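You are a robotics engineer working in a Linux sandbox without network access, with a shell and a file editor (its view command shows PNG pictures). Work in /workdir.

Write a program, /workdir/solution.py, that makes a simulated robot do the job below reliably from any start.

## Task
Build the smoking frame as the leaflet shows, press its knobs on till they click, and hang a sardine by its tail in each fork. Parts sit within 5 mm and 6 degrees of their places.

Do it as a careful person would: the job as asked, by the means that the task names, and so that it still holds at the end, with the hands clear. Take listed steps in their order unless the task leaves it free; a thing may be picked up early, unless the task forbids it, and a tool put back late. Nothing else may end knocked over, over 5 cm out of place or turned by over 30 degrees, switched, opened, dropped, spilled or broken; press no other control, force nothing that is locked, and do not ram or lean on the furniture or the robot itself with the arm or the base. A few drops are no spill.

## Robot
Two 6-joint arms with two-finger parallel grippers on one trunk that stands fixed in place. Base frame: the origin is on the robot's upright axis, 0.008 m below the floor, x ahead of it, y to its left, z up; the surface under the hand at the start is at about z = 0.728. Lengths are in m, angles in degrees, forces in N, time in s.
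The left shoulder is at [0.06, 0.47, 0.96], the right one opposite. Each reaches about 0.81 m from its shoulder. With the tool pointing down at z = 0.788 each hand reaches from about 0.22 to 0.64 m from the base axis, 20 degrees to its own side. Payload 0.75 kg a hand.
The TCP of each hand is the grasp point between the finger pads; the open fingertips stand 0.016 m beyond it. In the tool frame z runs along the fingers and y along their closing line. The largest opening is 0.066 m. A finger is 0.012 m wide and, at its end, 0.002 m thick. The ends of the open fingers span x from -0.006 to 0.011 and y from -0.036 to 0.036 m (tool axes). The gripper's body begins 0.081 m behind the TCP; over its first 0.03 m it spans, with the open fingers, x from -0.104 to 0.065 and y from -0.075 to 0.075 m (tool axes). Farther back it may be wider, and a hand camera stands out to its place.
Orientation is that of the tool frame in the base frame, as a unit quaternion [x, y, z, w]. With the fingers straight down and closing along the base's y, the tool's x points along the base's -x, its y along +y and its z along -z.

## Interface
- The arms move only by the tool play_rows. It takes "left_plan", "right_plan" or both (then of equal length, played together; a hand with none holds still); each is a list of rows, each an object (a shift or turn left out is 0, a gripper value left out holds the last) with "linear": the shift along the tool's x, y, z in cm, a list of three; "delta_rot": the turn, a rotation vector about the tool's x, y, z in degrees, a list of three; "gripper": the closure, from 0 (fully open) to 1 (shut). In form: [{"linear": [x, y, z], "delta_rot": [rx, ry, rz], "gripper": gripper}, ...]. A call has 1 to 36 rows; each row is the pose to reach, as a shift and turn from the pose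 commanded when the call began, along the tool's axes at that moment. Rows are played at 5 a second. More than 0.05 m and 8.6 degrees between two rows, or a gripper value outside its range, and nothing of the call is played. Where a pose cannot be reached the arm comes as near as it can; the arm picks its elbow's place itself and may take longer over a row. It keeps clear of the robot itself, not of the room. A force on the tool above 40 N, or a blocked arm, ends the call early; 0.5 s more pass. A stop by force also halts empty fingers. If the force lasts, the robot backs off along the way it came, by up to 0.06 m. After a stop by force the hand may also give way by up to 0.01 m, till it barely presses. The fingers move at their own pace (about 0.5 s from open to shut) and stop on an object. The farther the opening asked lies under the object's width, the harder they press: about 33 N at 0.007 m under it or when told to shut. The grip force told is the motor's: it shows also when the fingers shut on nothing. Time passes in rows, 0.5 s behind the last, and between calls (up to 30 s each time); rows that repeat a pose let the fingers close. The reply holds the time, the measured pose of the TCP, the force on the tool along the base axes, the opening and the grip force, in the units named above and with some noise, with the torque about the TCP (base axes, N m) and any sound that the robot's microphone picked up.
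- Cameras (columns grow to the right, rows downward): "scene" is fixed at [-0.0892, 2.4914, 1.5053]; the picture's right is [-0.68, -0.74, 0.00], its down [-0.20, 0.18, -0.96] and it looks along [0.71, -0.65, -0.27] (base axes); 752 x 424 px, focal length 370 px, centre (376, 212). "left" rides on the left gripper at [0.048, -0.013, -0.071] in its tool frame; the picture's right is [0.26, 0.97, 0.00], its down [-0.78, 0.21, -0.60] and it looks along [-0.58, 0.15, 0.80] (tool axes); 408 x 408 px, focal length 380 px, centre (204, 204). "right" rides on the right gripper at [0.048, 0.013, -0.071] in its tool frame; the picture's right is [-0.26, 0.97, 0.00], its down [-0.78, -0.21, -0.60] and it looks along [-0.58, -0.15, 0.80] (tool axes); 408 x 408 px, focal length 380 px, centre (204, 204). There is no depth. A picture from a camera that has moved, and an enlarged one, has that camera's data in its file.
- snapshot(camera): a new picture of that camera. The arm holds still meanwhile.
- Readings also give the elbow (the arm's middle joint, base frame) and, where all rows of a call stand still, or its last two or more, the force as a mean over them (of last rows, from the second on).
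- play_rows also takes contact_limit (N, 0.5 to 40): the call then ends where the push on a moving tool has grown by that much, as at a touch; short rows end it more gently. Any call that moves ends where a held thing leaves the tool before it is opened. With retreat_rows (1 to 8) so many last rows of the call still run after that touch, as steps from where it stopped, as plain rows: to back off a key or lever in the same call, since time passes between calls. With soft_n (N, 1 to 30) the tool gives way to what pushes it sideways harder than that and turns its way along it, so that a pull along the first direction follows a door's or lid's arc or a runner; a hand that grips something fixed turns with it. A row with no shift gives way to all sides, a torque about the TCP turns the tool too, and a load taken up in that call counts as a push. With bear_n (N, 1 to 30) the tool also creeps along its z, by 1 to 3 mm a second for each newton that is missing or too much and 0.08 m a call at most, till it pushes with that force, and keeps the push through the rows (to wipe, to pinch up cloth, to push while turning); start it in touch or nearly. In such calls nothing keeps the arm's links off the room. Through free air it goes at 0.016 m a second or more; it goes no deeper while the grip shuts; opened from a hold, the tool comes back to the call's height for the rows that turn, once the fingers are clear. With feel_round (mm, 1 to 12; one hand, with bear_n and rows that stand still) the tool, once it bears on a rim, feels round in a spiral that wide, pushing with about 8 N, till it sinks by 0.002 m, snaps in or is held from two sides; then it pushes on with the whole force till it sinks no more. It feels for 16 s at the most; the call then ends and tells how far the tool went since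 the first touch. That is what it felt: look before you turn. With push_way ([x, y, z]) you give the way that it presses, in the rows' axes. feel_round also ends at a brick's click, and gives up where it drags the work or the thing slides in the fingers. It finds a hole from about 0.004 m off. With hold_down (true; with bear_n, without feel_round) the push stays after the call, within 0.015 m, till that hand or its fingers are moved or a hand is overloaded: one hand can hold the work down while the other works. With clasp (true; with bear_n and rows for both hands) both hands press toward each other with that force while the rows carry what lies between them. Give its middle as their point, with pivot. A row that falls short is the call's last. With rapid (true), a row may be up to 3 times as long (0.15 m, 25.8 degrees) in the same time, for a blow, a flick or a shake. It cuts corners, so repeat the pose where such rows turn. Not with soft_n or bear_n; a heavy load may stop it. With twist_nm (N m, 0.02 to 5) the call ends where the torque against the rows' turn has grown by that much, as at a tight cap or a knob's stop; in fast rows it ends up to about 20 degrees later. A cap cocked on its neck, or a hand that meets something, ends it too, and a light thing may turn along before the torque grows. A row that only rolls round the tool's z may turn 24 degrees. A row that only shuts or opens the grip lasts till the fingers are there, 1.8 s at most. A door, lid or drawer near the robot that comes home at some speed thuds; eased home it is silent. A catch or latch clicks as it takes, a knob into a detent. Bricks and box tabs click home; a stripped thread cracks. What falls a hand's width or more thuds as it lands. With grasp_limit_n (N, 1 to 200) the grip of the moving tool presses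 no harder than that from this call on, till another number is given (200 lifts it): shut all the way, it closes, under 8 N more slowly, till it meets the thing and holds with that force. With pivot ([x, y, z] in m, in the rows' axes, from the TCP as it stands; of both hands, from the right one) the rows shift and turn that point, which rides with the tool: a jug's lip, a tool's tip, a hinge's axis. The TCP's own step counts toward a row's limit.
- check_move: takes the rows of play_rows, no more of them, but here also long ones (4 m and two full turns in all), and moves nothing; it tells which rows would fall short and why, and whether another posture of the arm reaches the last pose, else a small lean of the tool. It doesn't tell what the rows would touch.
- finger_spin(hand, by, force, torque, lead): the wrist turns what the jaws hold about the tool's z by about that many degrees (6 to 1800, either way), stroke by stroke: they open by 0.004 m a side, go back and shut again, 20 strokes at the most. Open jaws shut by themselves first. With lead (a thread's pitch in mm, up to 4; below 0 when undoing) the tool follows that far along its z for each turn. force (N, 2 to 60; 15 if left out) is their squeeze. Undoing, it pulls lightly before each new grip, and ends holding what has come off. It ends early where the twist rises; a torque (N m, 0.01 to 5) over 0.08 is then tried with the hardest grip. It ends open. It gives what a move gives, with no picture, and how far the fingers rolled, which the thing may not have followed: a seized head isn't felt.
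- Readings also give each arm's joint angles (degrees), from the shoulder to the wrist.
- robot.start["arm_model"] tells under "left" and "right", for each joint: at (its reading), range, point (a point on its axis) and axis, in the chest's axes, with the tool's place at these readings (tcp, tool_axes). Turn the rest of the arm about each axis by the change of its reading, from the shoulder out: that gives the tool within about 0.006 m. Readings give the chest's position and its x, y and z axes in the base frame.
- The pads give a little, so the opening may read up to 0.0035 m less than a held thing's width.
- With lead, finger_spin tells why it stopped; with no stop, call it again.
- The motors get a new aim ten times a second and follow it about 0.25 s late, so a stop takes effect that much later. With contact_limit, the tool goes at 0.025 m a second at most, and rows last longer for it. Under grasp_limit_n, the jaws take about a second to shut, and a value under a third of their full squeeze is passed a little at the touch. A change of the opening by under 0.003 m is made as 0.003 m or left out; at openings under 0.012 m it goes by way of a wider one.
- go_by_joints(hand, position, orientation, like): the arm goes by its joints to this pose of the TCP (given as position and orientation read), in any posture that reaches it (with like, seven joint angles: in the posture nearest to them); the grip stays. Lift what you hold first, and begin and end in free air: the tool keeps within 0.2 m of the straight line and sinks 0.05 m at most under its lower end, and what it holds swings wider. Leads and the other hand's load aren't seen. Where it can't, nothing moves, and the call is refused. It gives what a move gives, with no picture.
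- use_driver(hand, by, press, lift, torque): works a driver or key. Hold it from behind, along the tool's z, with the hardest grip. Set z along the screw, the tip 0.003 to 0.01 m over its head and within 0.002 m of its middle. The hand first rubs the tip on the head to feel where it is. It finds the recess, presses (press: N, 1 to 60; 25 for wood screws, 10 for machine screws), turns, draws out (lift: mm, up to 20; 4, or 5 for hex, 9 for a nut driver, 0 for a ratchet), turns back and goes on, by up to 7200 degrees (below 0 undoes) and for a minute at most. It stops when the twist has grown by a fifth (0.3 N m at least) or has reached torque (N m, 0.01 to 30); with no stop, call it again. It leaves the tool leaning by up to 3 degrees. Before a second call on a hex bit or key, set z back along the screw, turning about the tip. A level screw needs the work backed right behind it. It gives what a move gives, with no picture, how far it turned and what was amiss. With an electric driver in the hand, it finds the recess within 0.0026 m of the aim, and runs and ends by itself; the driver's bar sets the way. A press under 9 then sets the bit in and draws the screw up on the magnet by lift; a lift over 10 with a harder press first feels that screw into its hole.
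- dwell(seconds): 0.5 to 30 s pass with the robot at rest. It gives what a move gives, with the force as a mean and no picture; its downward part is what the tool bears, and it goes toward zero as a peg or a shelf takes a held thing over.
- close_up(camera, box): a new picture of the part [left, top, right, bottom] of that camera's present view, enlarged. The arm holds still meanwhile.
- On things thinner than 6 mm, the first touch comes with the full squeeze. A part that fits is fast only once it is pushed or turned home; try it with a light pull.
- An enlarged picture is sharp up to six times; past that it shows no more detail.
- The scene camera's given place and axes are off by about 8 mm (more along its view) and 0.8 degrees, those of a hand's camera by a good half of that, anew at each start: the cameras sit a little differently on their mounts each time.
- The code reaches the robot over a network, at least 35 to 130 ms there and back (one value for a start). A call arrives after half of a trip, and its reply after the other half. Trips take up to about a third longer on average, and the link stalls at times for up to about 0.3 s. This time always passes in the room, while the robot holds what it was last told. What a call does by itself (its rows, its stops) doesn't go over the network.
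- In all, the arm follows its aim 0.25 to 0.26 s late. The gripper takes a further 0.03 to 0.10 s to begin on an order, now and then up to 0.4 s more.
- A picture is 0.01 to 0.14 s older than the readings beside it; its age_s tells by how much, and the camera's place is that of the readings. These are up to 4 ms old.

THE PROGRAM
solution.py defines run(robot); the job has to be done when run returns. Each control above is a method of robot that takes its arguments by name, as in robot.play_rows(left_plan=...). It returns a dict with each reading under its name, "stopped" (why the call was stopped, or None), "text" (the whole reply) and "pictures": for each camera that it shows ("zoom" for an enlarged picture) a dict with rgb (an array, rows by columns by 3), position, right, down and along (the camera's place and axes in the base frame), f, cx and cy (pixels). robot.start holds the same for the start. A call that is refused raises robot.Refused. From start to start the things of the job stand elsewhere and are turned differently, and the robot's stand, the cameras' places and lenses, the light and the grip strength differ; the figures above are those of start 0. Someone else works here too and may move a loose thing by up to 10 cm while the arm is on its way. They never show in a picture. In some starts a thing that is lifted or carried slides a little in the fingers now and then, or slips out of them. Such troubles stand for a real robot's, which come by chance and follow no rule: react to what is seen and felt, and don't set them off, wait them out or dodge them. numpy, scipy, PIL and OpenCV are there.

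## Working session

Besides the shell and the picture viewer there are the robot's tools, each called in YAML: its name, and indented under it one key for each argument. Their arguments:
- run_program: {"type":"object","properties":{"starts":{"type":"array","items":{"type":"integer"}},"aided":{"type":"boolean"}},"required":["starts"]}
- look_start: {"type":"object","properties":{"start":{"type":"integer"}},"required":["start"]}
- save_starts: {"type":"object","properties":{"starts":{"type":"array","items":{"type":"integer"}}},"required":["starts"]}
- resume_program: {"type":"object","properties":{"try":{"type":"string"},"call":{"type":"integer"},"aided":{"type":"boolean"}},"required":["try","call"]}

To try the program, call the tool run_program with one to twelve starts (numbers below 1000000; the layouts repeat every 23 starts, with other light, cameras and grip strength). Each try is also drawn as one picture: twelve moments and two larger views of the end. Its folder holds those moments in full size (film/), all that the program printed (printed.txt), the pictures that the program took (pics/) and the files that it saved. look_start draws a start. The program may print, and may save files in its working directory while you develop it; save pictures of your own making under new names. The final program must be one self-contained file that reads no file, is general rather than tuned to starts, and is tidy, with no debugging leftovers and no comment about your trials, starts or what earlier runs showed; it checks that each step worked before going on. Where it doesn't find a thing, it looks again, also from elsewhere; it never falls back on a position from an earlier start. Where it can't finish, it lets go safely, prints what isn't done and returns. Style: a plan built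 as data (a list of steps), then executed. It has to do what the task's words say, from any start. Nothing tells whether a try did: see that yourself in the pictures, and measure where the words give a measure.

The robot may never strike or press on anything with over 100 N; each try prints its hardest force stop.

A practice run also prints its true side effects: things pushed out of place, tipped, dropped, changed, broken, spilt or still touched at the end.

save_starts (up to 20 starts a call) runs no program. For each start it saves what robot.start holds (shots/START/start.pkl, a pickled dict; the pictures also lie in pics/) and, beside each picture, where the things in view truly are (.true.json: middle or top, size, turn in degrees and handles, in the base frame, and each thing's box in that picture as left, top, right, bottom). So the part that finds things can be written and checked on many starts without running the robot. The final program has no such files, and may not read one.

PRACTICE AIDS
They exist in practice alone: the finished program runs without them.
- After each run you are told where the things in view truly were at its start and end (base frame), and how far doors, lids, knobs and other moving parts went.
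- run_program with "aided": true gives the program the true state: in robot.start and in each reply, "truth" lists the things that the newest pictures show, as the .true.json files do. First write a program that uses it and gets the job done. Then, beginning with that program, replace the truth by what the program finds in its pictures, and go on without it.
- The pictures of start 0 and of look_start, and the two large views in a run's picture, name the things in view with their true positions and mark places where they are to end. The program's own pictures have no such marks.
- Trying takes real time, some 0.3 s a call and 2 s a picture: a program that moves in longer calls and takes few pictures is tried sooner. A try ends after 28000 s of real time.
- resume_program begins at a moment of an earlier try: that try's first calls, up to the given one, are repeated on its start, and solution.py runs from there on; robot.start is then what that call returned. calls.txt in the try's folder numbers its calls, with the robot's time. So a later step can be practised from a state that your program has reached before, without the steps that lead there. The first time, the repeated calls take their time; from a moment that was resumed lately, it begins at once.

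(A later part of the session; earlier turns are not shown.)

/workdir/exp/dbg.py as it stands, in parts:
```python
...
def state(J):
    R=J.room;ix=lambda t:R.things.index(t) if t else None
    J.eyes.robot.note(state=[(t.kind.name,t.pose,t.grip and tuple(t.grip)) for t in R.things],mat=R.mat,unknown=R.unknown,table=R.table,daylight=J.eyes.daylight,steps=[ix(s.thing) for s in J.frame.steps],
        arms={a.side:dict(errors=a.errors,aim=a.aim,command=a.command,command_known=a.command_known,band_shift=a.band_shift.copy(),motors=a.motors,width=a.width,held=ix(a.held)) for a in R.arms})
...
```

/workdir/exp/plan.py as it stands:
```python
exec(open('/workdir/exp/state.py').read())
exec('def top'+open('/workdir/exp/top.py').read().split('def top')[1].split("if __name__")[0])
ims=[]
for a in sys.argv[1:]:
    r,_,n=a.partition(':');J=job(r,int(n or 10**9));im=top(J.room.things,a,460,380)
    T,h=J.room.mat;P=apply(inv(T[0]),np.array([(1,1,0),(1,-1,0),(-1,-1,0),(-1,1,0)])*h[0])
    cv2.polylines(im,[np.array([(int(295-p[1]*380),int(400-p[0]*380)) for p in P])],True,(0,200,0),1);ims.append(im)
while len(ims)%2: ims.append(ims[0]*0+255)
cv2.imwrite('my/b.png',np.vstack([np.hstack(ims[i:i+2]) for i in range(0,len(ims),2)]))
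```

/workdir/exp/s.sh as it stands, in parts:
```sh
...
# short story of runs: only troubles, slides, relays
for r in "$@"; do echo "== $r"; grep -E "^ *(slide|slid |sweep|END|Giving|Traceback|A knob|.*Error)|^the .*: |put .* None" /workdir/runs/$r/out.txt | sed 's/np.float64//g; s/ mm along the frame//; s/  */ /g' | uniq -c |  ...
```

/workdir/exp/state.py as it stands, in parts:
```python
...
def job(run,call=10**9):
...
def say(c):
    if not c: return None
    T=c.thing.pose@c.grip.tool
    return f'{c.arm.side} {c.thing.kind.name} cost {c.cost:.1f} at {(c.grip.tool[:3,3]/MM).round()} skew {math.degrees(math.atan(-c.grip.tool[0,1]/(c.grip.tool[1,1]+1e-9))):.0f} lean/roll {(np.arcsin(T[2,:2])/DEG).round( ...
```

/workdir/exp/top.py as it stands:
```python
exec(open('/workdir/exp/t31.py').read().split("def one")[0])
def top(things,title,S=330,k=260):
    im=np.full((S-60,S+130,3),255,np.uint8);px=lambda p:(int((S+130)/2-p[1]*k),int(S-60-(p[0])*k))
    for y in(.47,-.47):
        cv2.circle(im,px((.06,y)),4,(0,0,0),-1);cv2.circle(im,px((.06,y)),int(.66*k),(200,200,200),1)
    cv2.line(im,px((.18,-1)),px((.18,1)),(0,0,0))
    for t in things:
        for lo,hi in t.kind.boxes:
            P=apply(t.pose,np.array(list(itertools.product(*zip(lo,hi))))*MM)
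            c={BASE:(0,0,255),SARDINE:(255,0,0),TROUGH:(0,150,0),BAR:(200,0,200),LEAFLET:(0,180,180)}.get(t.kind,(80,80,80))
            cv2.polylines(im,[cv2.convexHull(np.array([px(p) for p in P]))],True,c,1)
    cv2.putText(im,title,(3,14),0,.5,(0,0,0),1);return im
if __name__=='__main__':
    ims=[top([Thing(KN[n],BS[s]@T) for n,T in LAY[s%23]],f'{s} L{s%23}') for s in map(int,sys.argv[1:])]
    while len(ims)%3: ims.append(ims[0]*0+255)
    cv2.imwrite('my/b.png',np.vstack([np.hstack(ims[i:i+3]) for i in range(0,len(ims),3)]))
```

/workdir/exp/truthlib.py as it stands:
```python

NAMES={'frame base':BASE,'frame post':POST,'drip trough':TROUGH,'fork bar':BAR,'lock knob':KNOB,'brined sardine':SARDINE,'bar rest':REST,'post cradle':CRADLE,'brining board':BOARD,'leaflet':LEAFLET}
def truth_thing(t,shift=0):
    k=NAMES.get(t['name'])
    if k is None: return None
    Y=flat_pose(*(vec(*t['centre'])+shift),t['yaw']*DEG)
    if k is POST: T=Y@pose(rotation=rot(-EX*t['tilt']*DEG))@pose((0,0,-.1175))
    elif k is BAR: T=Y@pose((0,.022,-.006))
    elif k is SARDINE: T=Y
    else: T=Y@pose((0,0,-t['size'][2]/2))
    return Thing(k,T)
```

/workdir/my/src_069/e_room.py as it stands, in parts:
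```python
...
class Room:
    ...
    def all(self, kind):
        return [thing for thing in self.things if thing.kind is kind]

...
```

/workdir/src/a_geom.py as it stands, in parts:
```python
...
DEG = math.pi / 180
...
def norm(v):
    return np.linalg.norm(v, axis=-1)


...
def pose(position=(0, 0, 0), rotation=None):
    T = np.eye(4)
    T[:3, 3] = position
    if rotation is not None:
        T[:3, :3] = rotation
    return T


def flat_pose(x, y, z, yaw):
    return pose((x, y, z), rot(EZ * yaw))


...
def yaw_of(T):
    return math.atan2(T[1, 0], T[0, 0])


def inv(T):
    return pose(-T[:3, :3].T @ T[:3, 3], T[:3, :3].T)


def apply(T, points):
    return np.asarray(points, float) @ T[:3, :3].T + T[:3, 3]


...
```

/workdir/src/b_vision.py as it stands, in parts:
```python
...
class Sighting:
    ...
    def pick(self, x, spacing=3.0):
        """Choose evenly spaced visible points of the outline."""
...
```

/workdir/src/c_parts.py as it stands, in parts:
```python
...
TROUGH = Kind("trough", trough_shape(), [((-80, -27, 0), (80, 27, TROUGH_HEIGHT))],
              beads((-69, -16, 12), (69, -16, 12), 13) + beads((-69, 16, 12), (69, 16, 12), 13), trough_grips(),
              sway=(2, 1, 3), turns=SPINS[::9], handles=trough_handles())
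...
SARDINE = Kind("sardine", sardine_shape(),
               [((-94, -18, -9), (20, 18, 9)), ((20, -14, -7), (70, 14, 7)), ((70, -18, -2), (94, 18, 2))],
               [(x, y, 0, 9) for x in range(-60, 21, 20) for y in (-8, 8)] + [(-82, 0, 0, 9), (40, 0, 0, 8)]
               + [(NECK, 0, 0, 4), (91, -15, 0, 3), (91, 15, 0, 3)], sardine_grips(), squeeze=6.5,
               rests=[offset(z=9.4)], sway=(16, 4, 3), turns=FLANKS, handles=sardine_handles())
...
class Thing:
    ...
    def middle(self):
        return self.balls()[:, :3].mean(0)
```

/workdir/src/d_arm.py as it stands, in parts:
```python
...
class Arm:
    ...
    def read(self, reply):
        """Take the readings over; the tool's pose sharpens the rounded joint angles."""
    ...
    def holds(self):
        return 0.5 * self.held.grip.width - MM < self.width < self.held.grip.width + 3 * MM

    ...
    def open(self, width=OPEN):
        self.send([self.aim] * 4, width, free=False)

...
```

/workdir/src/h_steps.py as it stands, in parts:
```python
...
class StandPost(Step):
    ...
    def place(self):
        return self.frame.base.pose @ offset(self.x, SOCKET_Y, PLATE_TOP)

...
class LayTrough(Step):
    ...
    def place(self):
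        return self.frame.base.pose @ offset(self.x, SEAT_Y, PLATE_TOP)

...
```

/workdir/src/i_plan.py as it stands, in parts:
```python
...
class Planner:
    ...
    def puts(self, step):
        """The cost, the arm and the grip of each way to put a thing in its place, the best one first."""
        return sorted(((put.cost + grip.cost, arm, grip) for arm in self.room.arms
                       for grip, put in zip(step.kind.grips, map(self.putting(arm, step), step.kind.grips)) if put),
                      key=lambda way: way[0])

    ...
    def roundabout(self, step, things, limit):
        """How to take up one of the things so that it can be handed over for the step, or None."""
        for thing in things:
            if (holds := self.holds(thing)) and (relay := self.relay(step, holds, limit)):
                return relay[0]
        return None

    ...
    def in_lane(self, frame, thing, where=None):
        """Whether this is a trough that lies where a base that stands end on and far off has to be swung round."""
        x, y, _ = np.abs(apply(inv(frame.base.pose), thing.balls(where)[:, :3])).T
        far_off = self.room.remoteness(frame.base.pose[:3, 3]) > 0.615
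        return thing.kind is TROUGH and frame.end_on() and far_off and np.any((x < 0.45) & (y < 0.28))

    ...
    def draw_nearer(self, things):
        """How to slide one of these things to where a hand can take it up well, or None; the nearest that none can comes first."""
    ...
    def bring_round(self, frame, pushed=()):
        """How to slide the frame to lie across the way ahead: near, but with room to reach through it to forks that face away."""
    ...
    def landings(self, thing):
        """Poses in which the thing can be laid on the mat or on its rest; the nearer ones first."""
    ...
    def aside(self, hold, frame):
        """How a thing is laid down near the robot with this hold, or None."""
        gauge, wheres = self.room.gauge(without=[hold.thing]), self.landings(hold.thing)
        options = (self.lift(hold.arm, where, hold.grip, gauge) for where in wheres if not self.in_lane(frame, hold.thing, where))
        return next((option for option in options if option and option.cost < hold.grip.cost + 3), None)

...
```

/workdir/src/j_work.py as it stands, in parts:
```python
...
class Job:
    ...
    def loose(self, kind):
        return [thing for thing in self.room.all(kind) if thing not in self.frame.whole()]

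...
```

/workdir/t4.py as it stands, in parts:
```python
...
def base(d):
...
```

View /workdir/my/b.png

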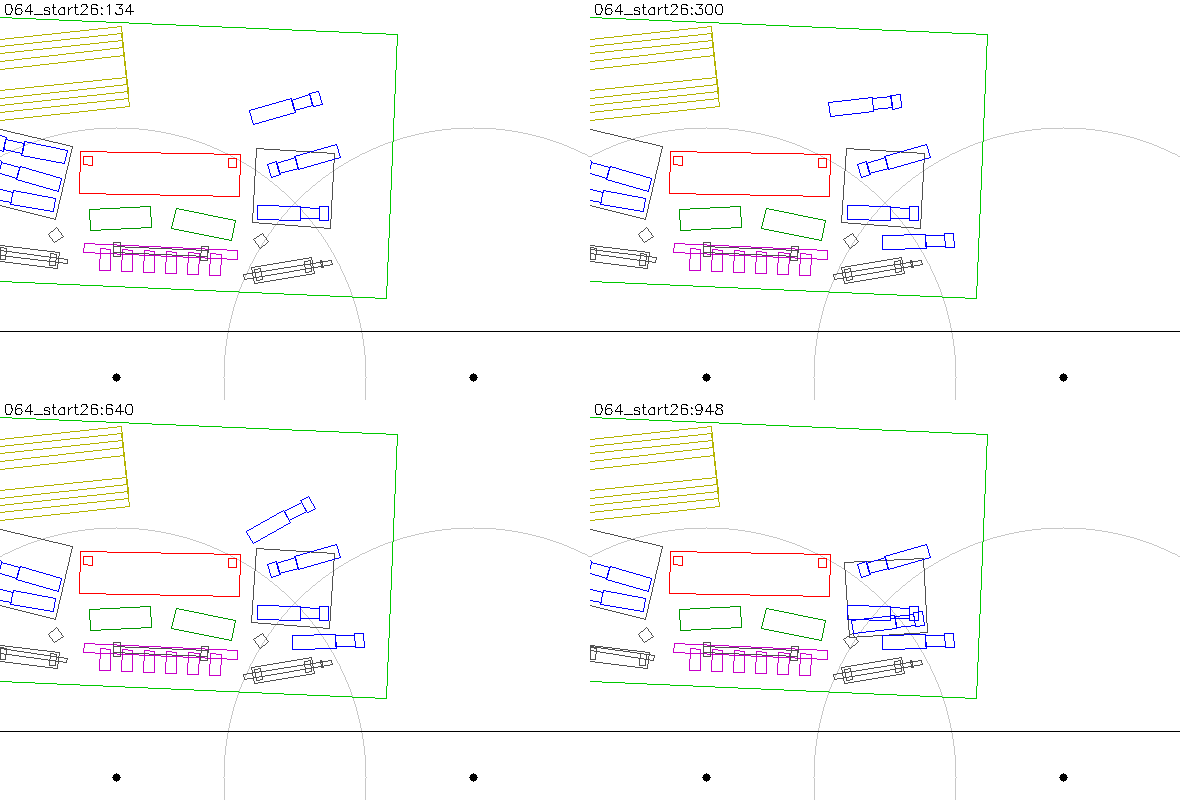

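```bash
cd /workdir; grep -v "haul\|settle\|  fit\|^    [a-z]* 0\.[0-9]" runs/076_start120933/out.txt | cut -c1-170 | head -70; python3 exp/plan.py 076_start120933:160 076_start120933 2>&1 | tail -3
```

```text
[0.5 0.5 1.  0.6 0.6 0.5 0.9 2.1 1.  0.8 1.7 0.6 0.7 0.4 0.4 0.3 0.4 0.9 1.8 1.3 0.1 0.3] [ 0.7021 -0.4311  0.7269] -18.558484820723454
  sweep 19 137
    fork bar 0.83 0.0 [ 0.3431 -0.2907  0.7475]
    fork bar 0.62 0.85 [ 0.3369 -0.3482  0.748 ]
    fork bar 0.44 0.83 [ 0.3494 -0.233   0.7492]
     inspected 0.31 [ 0.4082 -0.6436  0.7332] [-0.5  0.6 -0.3] [-89.6776   0.0105]
     inspected 0.8 [0.3611 0.0926 0.7447] [ 0.8  0.4 -0.3] [-89.5748  -0.0004]
the clearing of the frame's surroundings try 0.5 call 146
     inspected 0.86 [ 0.4324 -0.4205  0.7378] [ 0.4  0.6 -0.2] [-0.0893  0.4489]
  slide right trough 1.0 [-79.  -6.  30.] [20.  0.] [ -6.  37. 100.   2.  63.   5.] call 152
  slid [ 0.4171 -0.4467  0.7258] 77.75087563169892
the clearing of the frame's surroundings try 1.0 call 165
  sweep 4 174
     inspected 0.89 [ 0.4162 -0.3644  0.7378] [ 0.6  0.4 -0.2] [ 0.0247 -0.3483]
  slide right trough 1.0 [-79.  -6.  30.] [20.  0.] [  2.  34. 105.   5.  60.  10.] call 178
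    shut 2.3
  slid [ 0.4319 -0.337   0.7259] 78.18582991844035
the clearing of the frame's surroundings try 1.5 call 192
  sweep 4 201
     inspected 0.84 [ 0.4309 -0.3382  0.7379] [-0.3  0.   0.2] [-0.0325  0.0985]
  slide right trough 1.0 [79.  6. 30.] [20.  0.] [  5.  36. 101.   6.  62.  13.] call 205
    shut 2.3
  slid [ 0.4154 -0.3642  0.726 ] -101.94641471962953
the clearing of the frame's surroundings try 2.0 call 218
  sweep 4 227
     inspected 0.86 [ 0.4147 -0.3645  0.738 ] [ 0.2 -0.   0. ] [-0.0747 -0.043 ]
  slide right trough 1.2 [79.  6. 30.] [20.  0.] [  2.  34. 106.   5.  60.  10.] call 230
    shut 2.3
  slid [ 0.4201 -0.3344  0.7263] -102.05655420472272
the clearing of the frame's surroundings try 2.5 call 243
  sweep 4 252
     inspected 0.89 [ 0.419  -0.3356  0.738 ] [ 0.5 -0.4  0.2] [0.0339 0.2339]
  slide right trough 1.5 [79.  6. 30.] [20.  0.] [  6.  35. 104.   6.  60.  13.] call 256
    shut 2.3
  slid [ 0.427  -0.3052  0.7259] -101.37077822979306
the clearing of the frame's surroundings try 3.0 call 271
  sweep 4 280
     inspected 0.91 [ 0.4264 -0.306   0.7375] [ 0.4  0.2 -0.2] [ 0.1937 -0.6485]
  slide right trough 1.4 [-79.  -1.  31.] [-20.   0.] [ 39.  34. 107. -30.  31.  75.] call 284
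    shut 2.3
  slid [ 0.4484 -0.3265  0.7265] -101.40494811113417
the clearing of the frame's surroundings try 3.5 call 298
  sweep 4 307
     inspected 0.86 [ 0.4491 -0.325   0.7378] [0.4 0.3 0.1] [-0.0192 -0.0738]
  slide right trough 1.3 [79.  6. 30.] [20.  0.] [ 7. 39. 95.  7. 65. 14.] call 311
    shut 2.3
  slid [ 0.4252 -0.3458  0.7262] -101.37632714294
the clearing of the frame's surroundings try 4.0 call 324
  sweep 5 335
     inspected 0.89 [ 0.4241 -0.3467  0.7378] [ 0.5 -0.1 -0.2] [0.0696 0.4281]
  slide right trough 1.8 [-79.   7.  28.] [32.  0.] [20. 53. 72. 16. 84. 26.] call 339
    shut 2.3
  slid [ 0.4186 -0.3149  0.7263] -100.57792434274945
the clearing of the frame's surroundings try 4.5 call 353
  sweep 5 364
     inspected 0.9 [ 0.4189 -0.3139  0.7375] [0.1 0.2 0. ] [0.0009 0.0217]
  slide right trough 1.2 [-79.   6.  30.] [20.  0.] [26. 46. 80. 12. 70. 31.] call 368
    shut 2.3
  slid [ 0.4354 -0.3409  0.7263] -100.5546543458052
the clearing of the frame's surroundings try 5.0 call 381
  sweep 5 392
     inspected 0.85 [ 0.4355 -0.3412  0.7363] [ 0.7 -0.1 -1.6] [ 0.0651 -0.2998]
  slide right trough 1.6 [-75.   0.  25.] [30.  0.] [ 36.  50.  77. -20.  77. -34.] call 396
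    shut 53.2
  slid [ 0.4385 -0.371   0.7259] -100.42534152462314
the clearing of the frame's surroundings try 5.5 call 410
  sweep 4 419
     inspected 0.87 [ 0.4389 -0.3718  0.7374] [ 0.5 -0.   0.1] [ 0.0095 -0.2122]
  slide right trough 2.0 [75.  0. 25.] [30.  0.] [-12.  31. 119.  48.  42.  49.] call 423
    shut 53.2
```

View /workdir/my/b.png

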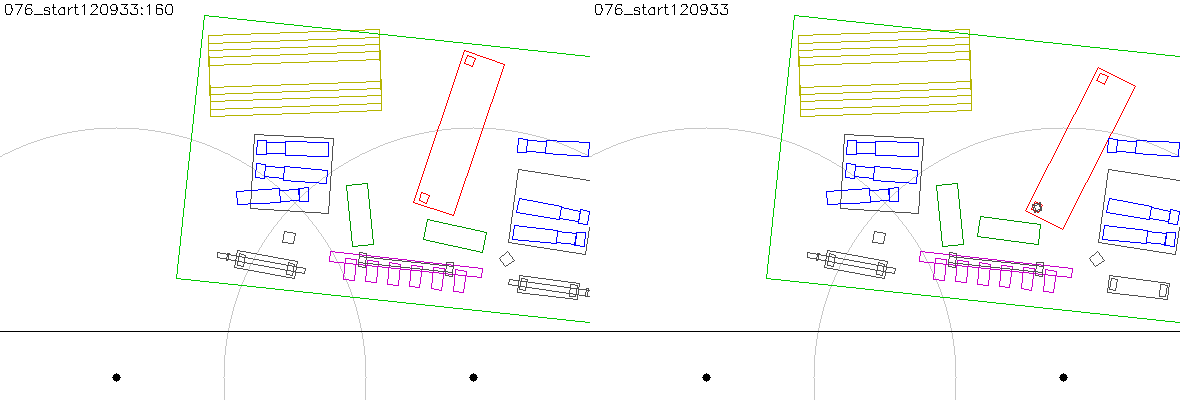

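```bash
cd /workdir && cat off.py | head -30; cat exp/top.py; cat > exp/t110.py <<'EOF'
exec(open('/workdir/exp/state.py').read())
import time
J=job('076_start120933',150);R=J.room;P=J.planner;F=J.frame
T,h=R.mat;print(apply(inv(T[0]),np.array([(1,1,0),(1,-1,0),(-1,-1,0),(-1,1,0)])*h[0]))
for t in R.all(TROUGH):
    print(t.middle,P.in_lane(F,t))
    hs=sorted(P.holds(t),key=lambda h:h.cost);print([say(h) for h in hs[:2]],{h.arm.side for h in hs})
    W=P.landings(t);print(len(W))
    print(sorted({tuple((w[:2,3]*20).round()/20) for w in W}))
    print('out',sorted({tuple((w[:2,3]*20).round()/20) for w in W if not P.in_lane(F,t,w)}))
def rounds(pushed=()):
    keep=F.base.pose.copy()
    for i in range(6):
        t0=time.time();c=P.bring_round(F,pushed)
        if not c: break
        tool=c.thing.pose@c.grip.tool
        F.base.pose=tool@c.pick.way[-1]@inv(tool)@F.base.pose
        print(say(c),F.base.pose[:2,3],yaw_of(F.base.pose)/DEG,round(time.time()-t0,1))
    F.base.pose=keep
rounds()
print('pushed');rounds(R.all(TROUGH))
EOF
timeout 400 python3 exp/t110.py 2>&1 | sed 's/np.float64//g' | tail -30; cat src/e_room.py
```

```text
"""offline: loads the sources and a run"""
import glob,time
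from dev import *
for f in sorted(glob.glob('/workdir/src/[a-y]_*.py')): exec(compile(open(f).read(),f,'exec'))
class Fake:
    def __init__(s,log,pics):
        s.start=dict(log[0]['reply']); s.start['pictures']={p['cam']:dict(p,rgb=rgb(p)) for p in pics if p['n']==0}
    def note(s,**kw): pass
def notes(log,key): return [e['kw'] for e in log if e['name']=='note' and key in e['kw']]
def truths(log,upto=None):
    out=[]
    for e in log:
        if upto is not None and e['n']>upto: break
        r=e['reply']
        if r and r.get('truth'):
            t=r['truth']; t=t if isinstance(t,list) else [x for v in t.values() for x in v]
            for x in t:
                out=[o for o in out if not(o['name']==x['name'] and np.linalg.norm(np.subtract(o['centre'],x['centre']))<0.015)]+[x]
    return out
def setup(run,cls=None,cal=True):
    log,pics=load(run); L=(cls or Lookout)(Fake(log,pics))
    n=notes(log,'errors')
    if n and cal:
        for a in L.arms:
            e=n[-1]['errors'][a.side]; a.learn(e if len(e)==24 else np.r_[e[:16],e[20:]] if len(e)==28 else np.r_[e,e[14],np.zeros(8)]); a.seen_mount=a.mount()
        L.room.table=n[-1]['base'][2,3]
    out=[]
    for p in pics:
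        if p['cam']=='scene': continue
        a=L.arms[p['cam']=='right']; a.read(p['read']); P=a.develop(dict(p,rgb=rgb(p))); P.n=p['n']; P.zoom=p['zoom']; P.truth=p['truth']; out.append(P)
exec(open('/workdir/exp/t31.py').read().split("def one")[0])
def top(things,title,S=330,k=260):
    im=np.full((S-60,S+130,3),255,np.uint8);px=lambda p:(int((S+130)/2-p[1]*k),int(S-60-(p[0])*k))
    for y in(.47,-.47):
        cv2.circle(im,px((.06,y)),4,(0,0,0),-1);cv2.circle(im,px((.06,y)),int(.66*k),(200,200,200),1)
    cv2.line(im,px((.18,-1)),px((.18,1)),(0,0,0))
    for t in things:
        for lo,hi in t.kind.boxes:
            P=apply(t.pose,np.array(list(itertools.product(*zip(lo,hi))))*MM)
            c={BASE:(0,0,255),SARDINE:(255,0,0),TROUGH:(0,150,0),BAR:(200,0,200),LEAFLET:(0,180,180)}.get(t.kind,(80,80,80))
            cv2.polylines(im,[cv2.convexHull(np.array([px(p) for p in P]))],True,c,1)
    cv2.putText(im,title,(3,14),0,.5,(0,0,0),1);return im
if __name__=='__main__':
    ims=[top([Thing(KN[n],BS[s]@T) for n,T in LAY[s%23]],f'{s} L{s%23}') for s in map(int,sys.argv[1:])]
    while len(ims)%3: ims.append(ims[0]*0+255)
    cv2.imwrite('my/b.png',np.vstack([np.hstack(ims[i:i+3]) for i in range(0,len(ims),3)]))
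[[ 0.32   0.313  0.727]
 [ 1.013  0.239  0.727]
 [ 0.885 -0.953  0.727]
 [ 0.192 -0.878  0.727]]
[ 0.487 -0.171  0.738] True
['right trough cost 0.3 at [ 2.  0. 28.] skew -0 lean/roll [ 0. -1.] q [35. 50. 70. -1. 60. 30.]', 'right trough cost 0.3 at [-0.  0. 28.] skew -0 lean/roll [-15.  -1.] q [ 38.  43.  86. -14.  40.  43.]'] {'right'}
560
[((0.4), (0.25)), ((0.45), (-0.25)), ((0.45), (-0.2)), ((0.45), (-0.15)), ((0.45), (-0.1)), ((0.45), (0.1)), ((0.45), (0.15)), ((0.45), (0.2)), ((0.45), (0.25)), ((0.5), (-0.25)), ((0.5), (-0.2)), ((0.5), (-0.15)), ((0.5), (0.2)), ((0.5), (0.25)), ((0.55), (-0.5)), ((0.55), (-0.25)), ((0.55), (-0.2)), ((0.55), (-0.15)), ((0.55), (0.2)), ((0.55), (0.25)), ((0.6), (-0.5)), ((0.6), (-0.3)), ((0.6), (-0.25)), ((0.6), (-0.2)), ((0.6), (-0.15)), ((0.6), (0.2)), ((0.6), (0.25)), ((0.65), (-0.55)), ((0.65), (-0.3)), ((0.65), (-0.25)), ((0.65), (-0.2)), ((0.65), (-0.15)), ((0.65), (0.2)), ((0.65), (0.25)), ((0.7), (-0.55)), ((0.7), (-0.3)), ((0.7), (-0.25)), ((0.7), (-0.2)), ((0.75), (-0.7)), ((0.75), (-0.65)), ((0.75), (-0.6)), ((0.75), (-0.55)), ((0.75), (-0.35)), ((0.75), (-0.3)), ((0.75), (-0.25))]
out [((0.4), (0.25)), ((0.45), (0.1)), ((0.45), (0.15)), ((0.45), (0.2)), ((0.45), (0.25)), ((0.5), (0.2)), ((0.5), (0.25)), ((0.55), (0.2)), ((0.55), (0.25)), ((0.6), (0.2)), ((0.6), (0.25)), ((0.65), (0.2)), ((0.65), (0.25))]
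[ 0.432 -0.421  0.738] True
['right trough cost 0.2 at [ 2.  0. 28.] skew -0 lean/roll [0. 0.] q [  8.  29. 114.  -0.  38. -69.]', 'right trough cost 0.3 at [ 5.  0. 27.] skew -0 lean/roll [15.  0.] q [ 15.  33. 109. -18.  48. -49.]'] {'right'}
365
[((0.4), (-0.45)), ((0.4), (-0.4)), ((0.4), (-0.35)), ((0.4), (0.25)), ((0.45), (-0.5)), ((0.45), (-0.45)), ((0.45), (-0.4)), ((0.45), (-0.35)), ((0.45), (-0.3)), ((0.45), (-0.25)), ((0.45), (0.1)), ((0.45), (0.15)), ((0.45), (0.2)), ((0.45), (0.25)), ((0.5), (-0.5)), ((0.5), (-0.45)), ((0.5), (-0.3)), ((0.5), (-0.25)), ((0.5), (0.2)), ((0.5), (0.25)), ((0.55), (-0.5)), ((0.55), (-0.25)), ((0.55), (0.2)), ((0.55), (0.25)), ((0.6), (-0.5)), ((0.6), (-0.3)), ((0.6), (-0.25)), ((0.6), (-0.2)), ((0.6), (0.2)), ((0.6), (0.25)), ((0.65), (-0.55)), ((0.65), (-0.3)), ((0.65), (-0.25)), ((0.65), (-0.2)), ((0.65), (0.2)), ((0.65), (0.25)), ((0.7), (-0.55)), ((0.7), (-0.3)), ((0.7), (-0.25)), ((0.7), (-0.2)), ((0.75), (-0.7)), ((0.75), (-0.65)), ((0.75), (-0.6)), ((0.75), (-0.55)), ((0.75), (-0.35)), ((0.75), (-0.3)), ((0.75), (-0.25))]
out [((0.4), (0.25)), ((0.45), (0.1)), ((0.45), (0.15)), ((0.45), (0.2)), ((0.45), (0.25)), ((0.5), (0.2)), ((0.5), (0.25)), ((0.55), (0.2)), ((0.55), (0.25)), ((0.6), (0.2)), ((0.6), (0.25)), ((0.65), (0.2)), ((0.65), (0.25))]
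right base cost 85.7 at [-189.   34.   35.] skew 60 lean/roll [0. 0.] q [ 16.  43.  82.  -0.  54. -26.] n 12 [ 0.689 -0.368] -35.13797672726393 0.7
right base cost 71.5 at [ 36. -41.  27.] skew -0 lean/roll [-30.  -0.] q [ 11.  61.  54. -29.  47.  63.] n 8 [ 0.63  -0.391] -42.01781492791565 0.6
right base cost 64.3 at [116. -41.  27.] skew -0 lean/roll [-30.  -0.] q [  4.  59.  58. -30.  46.  64.] n 4 [ 0.611 -0.396] -46.81236440406112 0.8
pushed
right base cost 66.4 at [ 72. -41.  25.] skew -0 lean/roll [-48.   0.] q [   3.   65.   55.  132.  -21. -119.] n 16 [ 0.573 -0.416] -35.032426026917555 1.6
right base cost 56.1 at [-191.   34.   35.] skew -60 lean/roll [ 0. -0.] q [ 27.  33. 103.  -0.  44. -58.] n 8 [ 0.579 -0.379] -46.09712085081608 2.3
right base cost 46.8 at [188.  31.  35.] skew 20 lean/roll [-35.   0.] q [  3.  63.  50. -27.  39.  46.] n 6 [ 0.548 -0.378] -53.33253859330041 2.2
right base cost 42.9 at [-146.  -41.   27.] skew 0 lean/roll [-30.  -0.] q [  14.   40.   97.   32.   59. -134.] n 8 [ 0.542 -0.328] -63.20380153739451 0.8
right base cost 16.9 at [190.  32.  35.] skew 40 lean/roll [-20.  -0.] q [  2.  52.  68. -12.  43.  32.] n 14 [ 0.485 -0.343] -84.70303168535483 1.1
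right base cost 7.8 at [190.  34.  35.] skew 80 lean/roll [-0. -0.] q [-7. 41. 86. -0. 53. -2.] n 6 [ 0.461 -0.321] -91.83136973152591 0.6


# ---------------------------------------------------------------------------
# The room: what the arms have to keep clear of, and ways through it
# ---------------------------------------------------------------------------

def gripper_balls():
    """Balls (x, y, z, radius, share of the opening) that cover the gripper in the tool's frame."""
    balls = []
    for side in (1, -1):
        for xs, y, z, r in (((-1, 3, 7.4), 0.8, 15, 1.1), ((-1.5, 7), 2.5, 10, 2.1), ((-3, 7), 4.8, 2, 3.5),
                            ((-6, 8), 7.8, -9, 5.5), ((-9, 8), 12.5, -25, 8.5), ((-15, 12), 16, -42, 11),
                            ((-19, 0, 18), 18, -58, 12), ((-10, 8), 18, -76, 13)):
            balls += [(x, side * y, z, r, side * 500) for x in xs]
    balls += [(x, y, -100, 20, 0) for x in (-15, 12) for y in (-58, -29, 0, 29, 58)]
    balls += [(-84, y, z, 22, 0) for y in (-8, 8) for z in (-105, -130)]
    balls += [(-50, 0, -135, 25, 0), (0, 0, -140, 38, 0), (0, 0, -195, 42, 0), (54, -13, -80, 15, 0), (54, 13, -80, 15, 0)]
    return np.array(balls, float) * MM


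def block(T, low, high):
    """An obstacle: a box given by two corners (mm) in the frame T."""
    low, high = vec(*low) * MM, vec(*high) * MM
    return inv(T @ pose((low + high) / 2)), np.abs(high - low) / 2


def distances(blocks, points):
    """How far each point is from the nearest of the blocks; below zero inside one."""
    frames, halves = blocks
    x, y, z = (np.abs(frames[:, k, :3] @ points.T + frames[:, k, 3:]) - halves[:, k, None] for k in range(3))
    outside = np.maximum(x, 0) ** 2 + np.maximum(y, 0) ** 2 + np.maximum(z, 0) ** 2
    return np.sqrt(outside.min(0)) + np.minimum(np.maximum(np.maximum(x, y), z).min(0), 0)


def bundle(blocks):
    return [np.array(part) for part in zip(*blocks)]


class Room:
    GRIPPER = gripper_balls()
    TRUNK_FRONT, TRUNK_TOP = 0.185, 0.838
    TRUNK = [block(pose((TRUNK_FRONT, 0, TRUNK_TOP)), (-580, -620, -63), (0, 620, 0)),
             block(np.eye(4), (-300, -90, 833), (-90, 90, 1600))]
    CLUTTER = 0.03   # a thing of this height may lie anywhere

    def __init__(self, arms):
        self.arms = arms
        self.table = 0.722
        self.things, self.mat = [], None
        self.unknown = self.unseen(-2000, 2000)
        self.rng = np.random.default_rng(0)

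    def unseen(self, right, left, near=0):
        """Obstacles that stand for an unknown part of the table (mm): low things in front and tall ones behind."""
        return [block(pose(self.table * EZ), (max(x, near), right, 0), (2000, left, height)) for x, height in ((0, 80), (590, 280))]

    def all(self, kind):
        return [thing for thing in self.things if thing.kind is kind]

    def other(self, arm):
        return next(a for a in self.arms if a is not arm)

    def remoteness(self, point):
        """How far over the table a point is from the nearer shoulder."""
        return min(norm((point - arm.kin.shoulder)[:2]) for arm in self.arms)

    def holder(self):
        return next((arm for arm in self.arms if arm.held), None)

    def hand_balls(self, tool, width):
        centres = self.GRIPPER[:, :3] + np.outer(self.GRIPPER[:, 4], EY) * width
        return np.column_stack([apply(tool, centres), self.GRIPPER[:, 3]])

    def headroom(self, tool, width):
        """How far the hand is above the mat and the boards."""
        balls = self.hand_balls(tool, width)
        boards = bundle(self.unknown + [b for board in self.all(BOARD) for b in board.blocks()])
        over = distances(boards, balls[:, :3] * (1, 1, 0) + (self.table + 5 * MM) * EZ) < balls[:, 3] + 2 * MM
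        return (balls[:, 2] - balls[:, 3] - self.table - BOARD_HEIGHT * MM * over).min()

    def balls(self, arm, q, width, load=None):
        tool, points, _ = arm.kin.chain(q)
        links = np.vstack([np.linspace(points[1], points[2], 7)[2:], np.linspace(points[2], points[3], 9)[1:]])
        balls = [self.hand_balls(tool, width), np.column_stack([links, np.full(len(links), 0.042)])]
        if load is not None:
            balls.append(np.column_stack([apply(tool, load[:, :3]), load[:, 3]]))
        return np.vstack(balls)

    def blocks(self, without):
        return bundle(self.TRUNK + self.unknown + [b for t in self.things if t not in without for b in t.blocks()])

    def gauge(self, arm=None, without=(), floor=0.0):
        """A function that tells how much room each of some balls has; with an arm, the other arm counts."""
        blocks = self.blocks(without)
        if arm is not None:
            other = self.other(arm)
            rival = np.vstack([self.balls(other, q, other.width) for q in [other.q] + other.bound_for])

        def room(balls):
            distance = np.minimum(distances(blocks, balls[:, :3]), balls[:, 2] - self.table - floor)
            if arm is not None:
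                distance = np.minimum(distance, (cdist(balls[:, :3], rival[:, :3]) - rival[:, 3]).min(1) - 0.02)
            return distance - balls[:, 3]
        return room


class Route:
    """The search for postures that lead an arm, with what it holds, through free air to a goal."""

    MARGIN = 0.03
    BACKMOST = -45 * DEG                  # how far a shoulder may lean back
    STRAIGHTEST = 40 * DEG                # how far an elbow may stretch
    SWING = vec(1, 1, 1, 0.5, 0.5, 0.4)   # how much each joint moves the hand

    def __init__(self, room, arm, goal):
        self.room, self.arm, self.rng = room, arm, room.rng
        self.gauge = room.gauge(arm, [arm.held], Room.CLUTTER)
        self.load = arm.held.load() if arm.held else np.zeros((0, 4))
        self.start, self.goal = arm.q, goal
        self.ends = [(q, self.clearance(q) - 2 * MM) for q in (self.start, goal)]
        self.daring = None

    def clearance(self, q):
        balls = self.room.balls(self.arm, q, self.arm.width if self.arm.held else Arm.OPEN, self.load)
        links, load = np.split(balls[len(Room.GRIPPER):], [len(balls) - len(Room.GRIPPER) - len(self.load)])
        return min(self.gauge(balls).min(), cdist(links[:, :3], load[:, :3]).min(initial=1) - 0.05)

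    def risks(self, q):
        """What would make a slip of the load worse: its height, and that together with its nearness to the mat's edge."""
        middle = apply(self.arm.kin.forward(q), self.load[:, :3].mean(0))
        return middle[2] + vec(0, 2 * max(distances(self.room.mat, middle[None])[0], -0.28))

    def free(self, a, b):
        """Whether the way between two postures has room; near a tight end, it only has to lead out."""
        steps = np.linspace(b, a, 2 + int(np.abs((b - a) * self.SWING).max() / DEG))
        return all(self.clearance(q) >= min([self.MARGIN] + [has + 0.04 * np.abs(q - end).max() for end, has in self.ends])
                   and (self.daring is None or all(self.risks(q) < self.daring)) for q in [b, *self.rng.permutation(steps[1:])])

    def allows(self, q):
        return (q is not None and self.arm.kin.slack(q) > 5 * DEG and abs(q[4]) > 15 * DEG
                and q[1] > self.BACKMOST and q[2] > self.STRAIGHTEST)

    def escapes(self, q):
        """Postures above and behind this one."""
        T, kin = self.arm.kin.forward(q), self.arm.kin
        inward = unit((kin.shoulder - T[:3, 3]) * (1, 1, 0))
        return [kin.nearest(shifted(T, by * way), q) for by in (0.05, 0.1, 0.2) for way in (EZ, EZ + inward, -T[:3, 2])]

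    def find(self):
        """A way that keeps a load as low and as far over the table as may be, or None."""
        for leeway in (0.04, 0.1, 0.2) if self.arm.held else ():
            self.daring = np.maximum(self.risks(self.start), self.risks(self.goal)) + leeway
            if way := self.search():
                return way
        self.daring = None
        return self.search()

    def search(self):
        """Grow a tree of ways from each end till two meet; None if they don't."""
        if self.free(self.start, self.goal):
            return [self.goal]
        trees = [[self.start]], [[self.goal]]
        first = [q for pair in zip(self.escapes(self.start), self.escapes(self.goal)) for q in pair]
        for k in range(2500):
            tree, facing = trees[k % 2], trees[1 - k % 2]
            q = first[k] if k < len(first) else (
                tree[self.rng.integers(len(tree))][-1] + self.rng.normal(size=6) * self.rng.uniform(2, 20) * DEG / self.SWING)
            if not self.allows(q):
                continue
            near, far = (min(ways, key=lambda way: norm((way[-1] - q) * self.SWING)) for ways in (tree, facing))
            if self.free(near[-1], q):
                tree.append(near + [q])
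                if self.free(far[-1], q):
                    way = near + [q] + far[::-1]
                    return self.shortened(way[::-1] if k % 2 else way)
                if len(tree) > 150:
                    break
        return None

    def shortened(self, way):
        if len(way) == 1:
            return []
        k = next(k for k in range(len(way) - 1, 0, -1) if k == 1 or self.free(way[0], way[k]))
        return [way[k]] + self.shortened(way[k:])
```

```bash
cd /workdir && cat > exp/t111.py <<'EOF'
exec(open('/workdir/exp/state.py').read())
import time
J=job('076_start120933',150);R=J.room;P=J.planner;F=J.frame
for t in R.all(TROUGH):
    t0=time.time();hs=sorted(P.holds(t),key=lambda h:h.cost)
    print(len(hs),[(say(h),o.way[:2,3],round(o.cost,1)) for h in hs if (o:=P.aside(h,F))][:3],time.time()-t0)
F.base.pose=flat_pose(0.590,-0.392,F.base.pose[2,3],-43*DEG)
def fill(s):
    t=J.loose(s.kind)[0] if s.kind is not SARDINE else max(J.loose(SARDINE),key=lambda t:norm(t.middle[:2]-(0.657,0.003)))
    t.pose=s.place()@s.upright;s.thing=t;s.done=True
def show():
    print([(s.x,[round(c,1) for c,_,_ in P.puts(s)][:3]) for s in F.steps if s.kind is SARDINE and not s.thing])
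for s in F.steps:
    if s.kind and s.kind is not SARDINE:
        print(s,[round(c,1) for c,_,_ in P.puts(s)][:3],say(P.bring_round(F)));fill(s)
show();print(say(P.bring_round(F)))
for s in F.steps:
    if s.kind is SARDINE and s.x!=145: fill(s)
show()
t=J.loose(SARDINE)[0];print(t.middle,[say(h) for h in P.holds(t)][:3]);print(say(P.draw_nearer([t])))
s=next(s for s in F.steps if s.kind is SARDINE and not s.thing)
print(say(P.roundabout(s,[t],math.inf)))
EOF
timeout 400 python3 exp/t111.py 2>&1 | sed 's/np.float64//g' | tail -30
```

```text
87 [] 13.117050409317017
115 [('right trough cost 5.0 at [48.  0. 24.] skew -0 lean/roll [40.  0.] q [ 28.  47.  89. -30.  75. -33.]', array([0.459, 0.124]), (6.7)), ('right trough cost 5.6 at [45.  0. 27.] skew 0 lean/roll [-40.  -0.] q [ 28.  46.  90. -30.  75. 147.]', array([0.459, 0.124]), (7.1))] 17.828527212142944
the post at -190 mm along the frame [(0.2), (0.2), (0.2)] None
the post at +190 mm along the frame [(0.3), (0.3), (0.3)] None
the trough at -86 mm along the frame [(0.2), (0.2), (0.4)] None
the trough at +86 mm along the frame [(0.6), (0.6), (0.9)] right post cost 55.8 at [ 1. -6. 57.] skew -80 lean/roll [-60.  -0.] q [ 14.  35. 125. -54. -46.  19.] n 12
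the fork bar at +0 mm along the frame [(0.8), (1.0), (1.2)] right post cost 52.1 at [-1. -6. 57.] skew 80 lean/roll [-60.   0.] q [ 25.  33. 131. -15. -44.   5.] n 12
the knob at -190 mm along the frame [(0.2), (0.2), (0.2)] right post cost 52.1 at [-1. -6. 57.] skew 80 lean/roll [-60.   0.] q [ 25.  33. 131. -15. -44.   5.] n 12
the knob at +190 mm along the frame [(1.7), (1.7), (1.7)] right post cost 52.1 at [-1. -6. 57.] skew 80 lean/roll [-60.   0.] q [ 25.  33. 131. -15. -44.   5.] n 12
[(-145, [(0.2), (0.2), (0.2)]), (145, [(0.8), (0.8), (0.9)]), (-87, [(0.2), (0.2), (0.2)]), (87, [(0.5), (0.5), (0.5)]), (-29, [(0.2), (0.2), (0.3)]), (29, [(0.3), (0.3), (0.4)])]
right post cost 52.1 at [-1. -6. 57.] skew 80 lean/roll [-60.   0.] q [ 25.  33. 131. -15. -44.   5.] n 12
[(145, [(0.8), (0.8), (0.9)])]
[0.662 0.006 0.746] []
None
None
```

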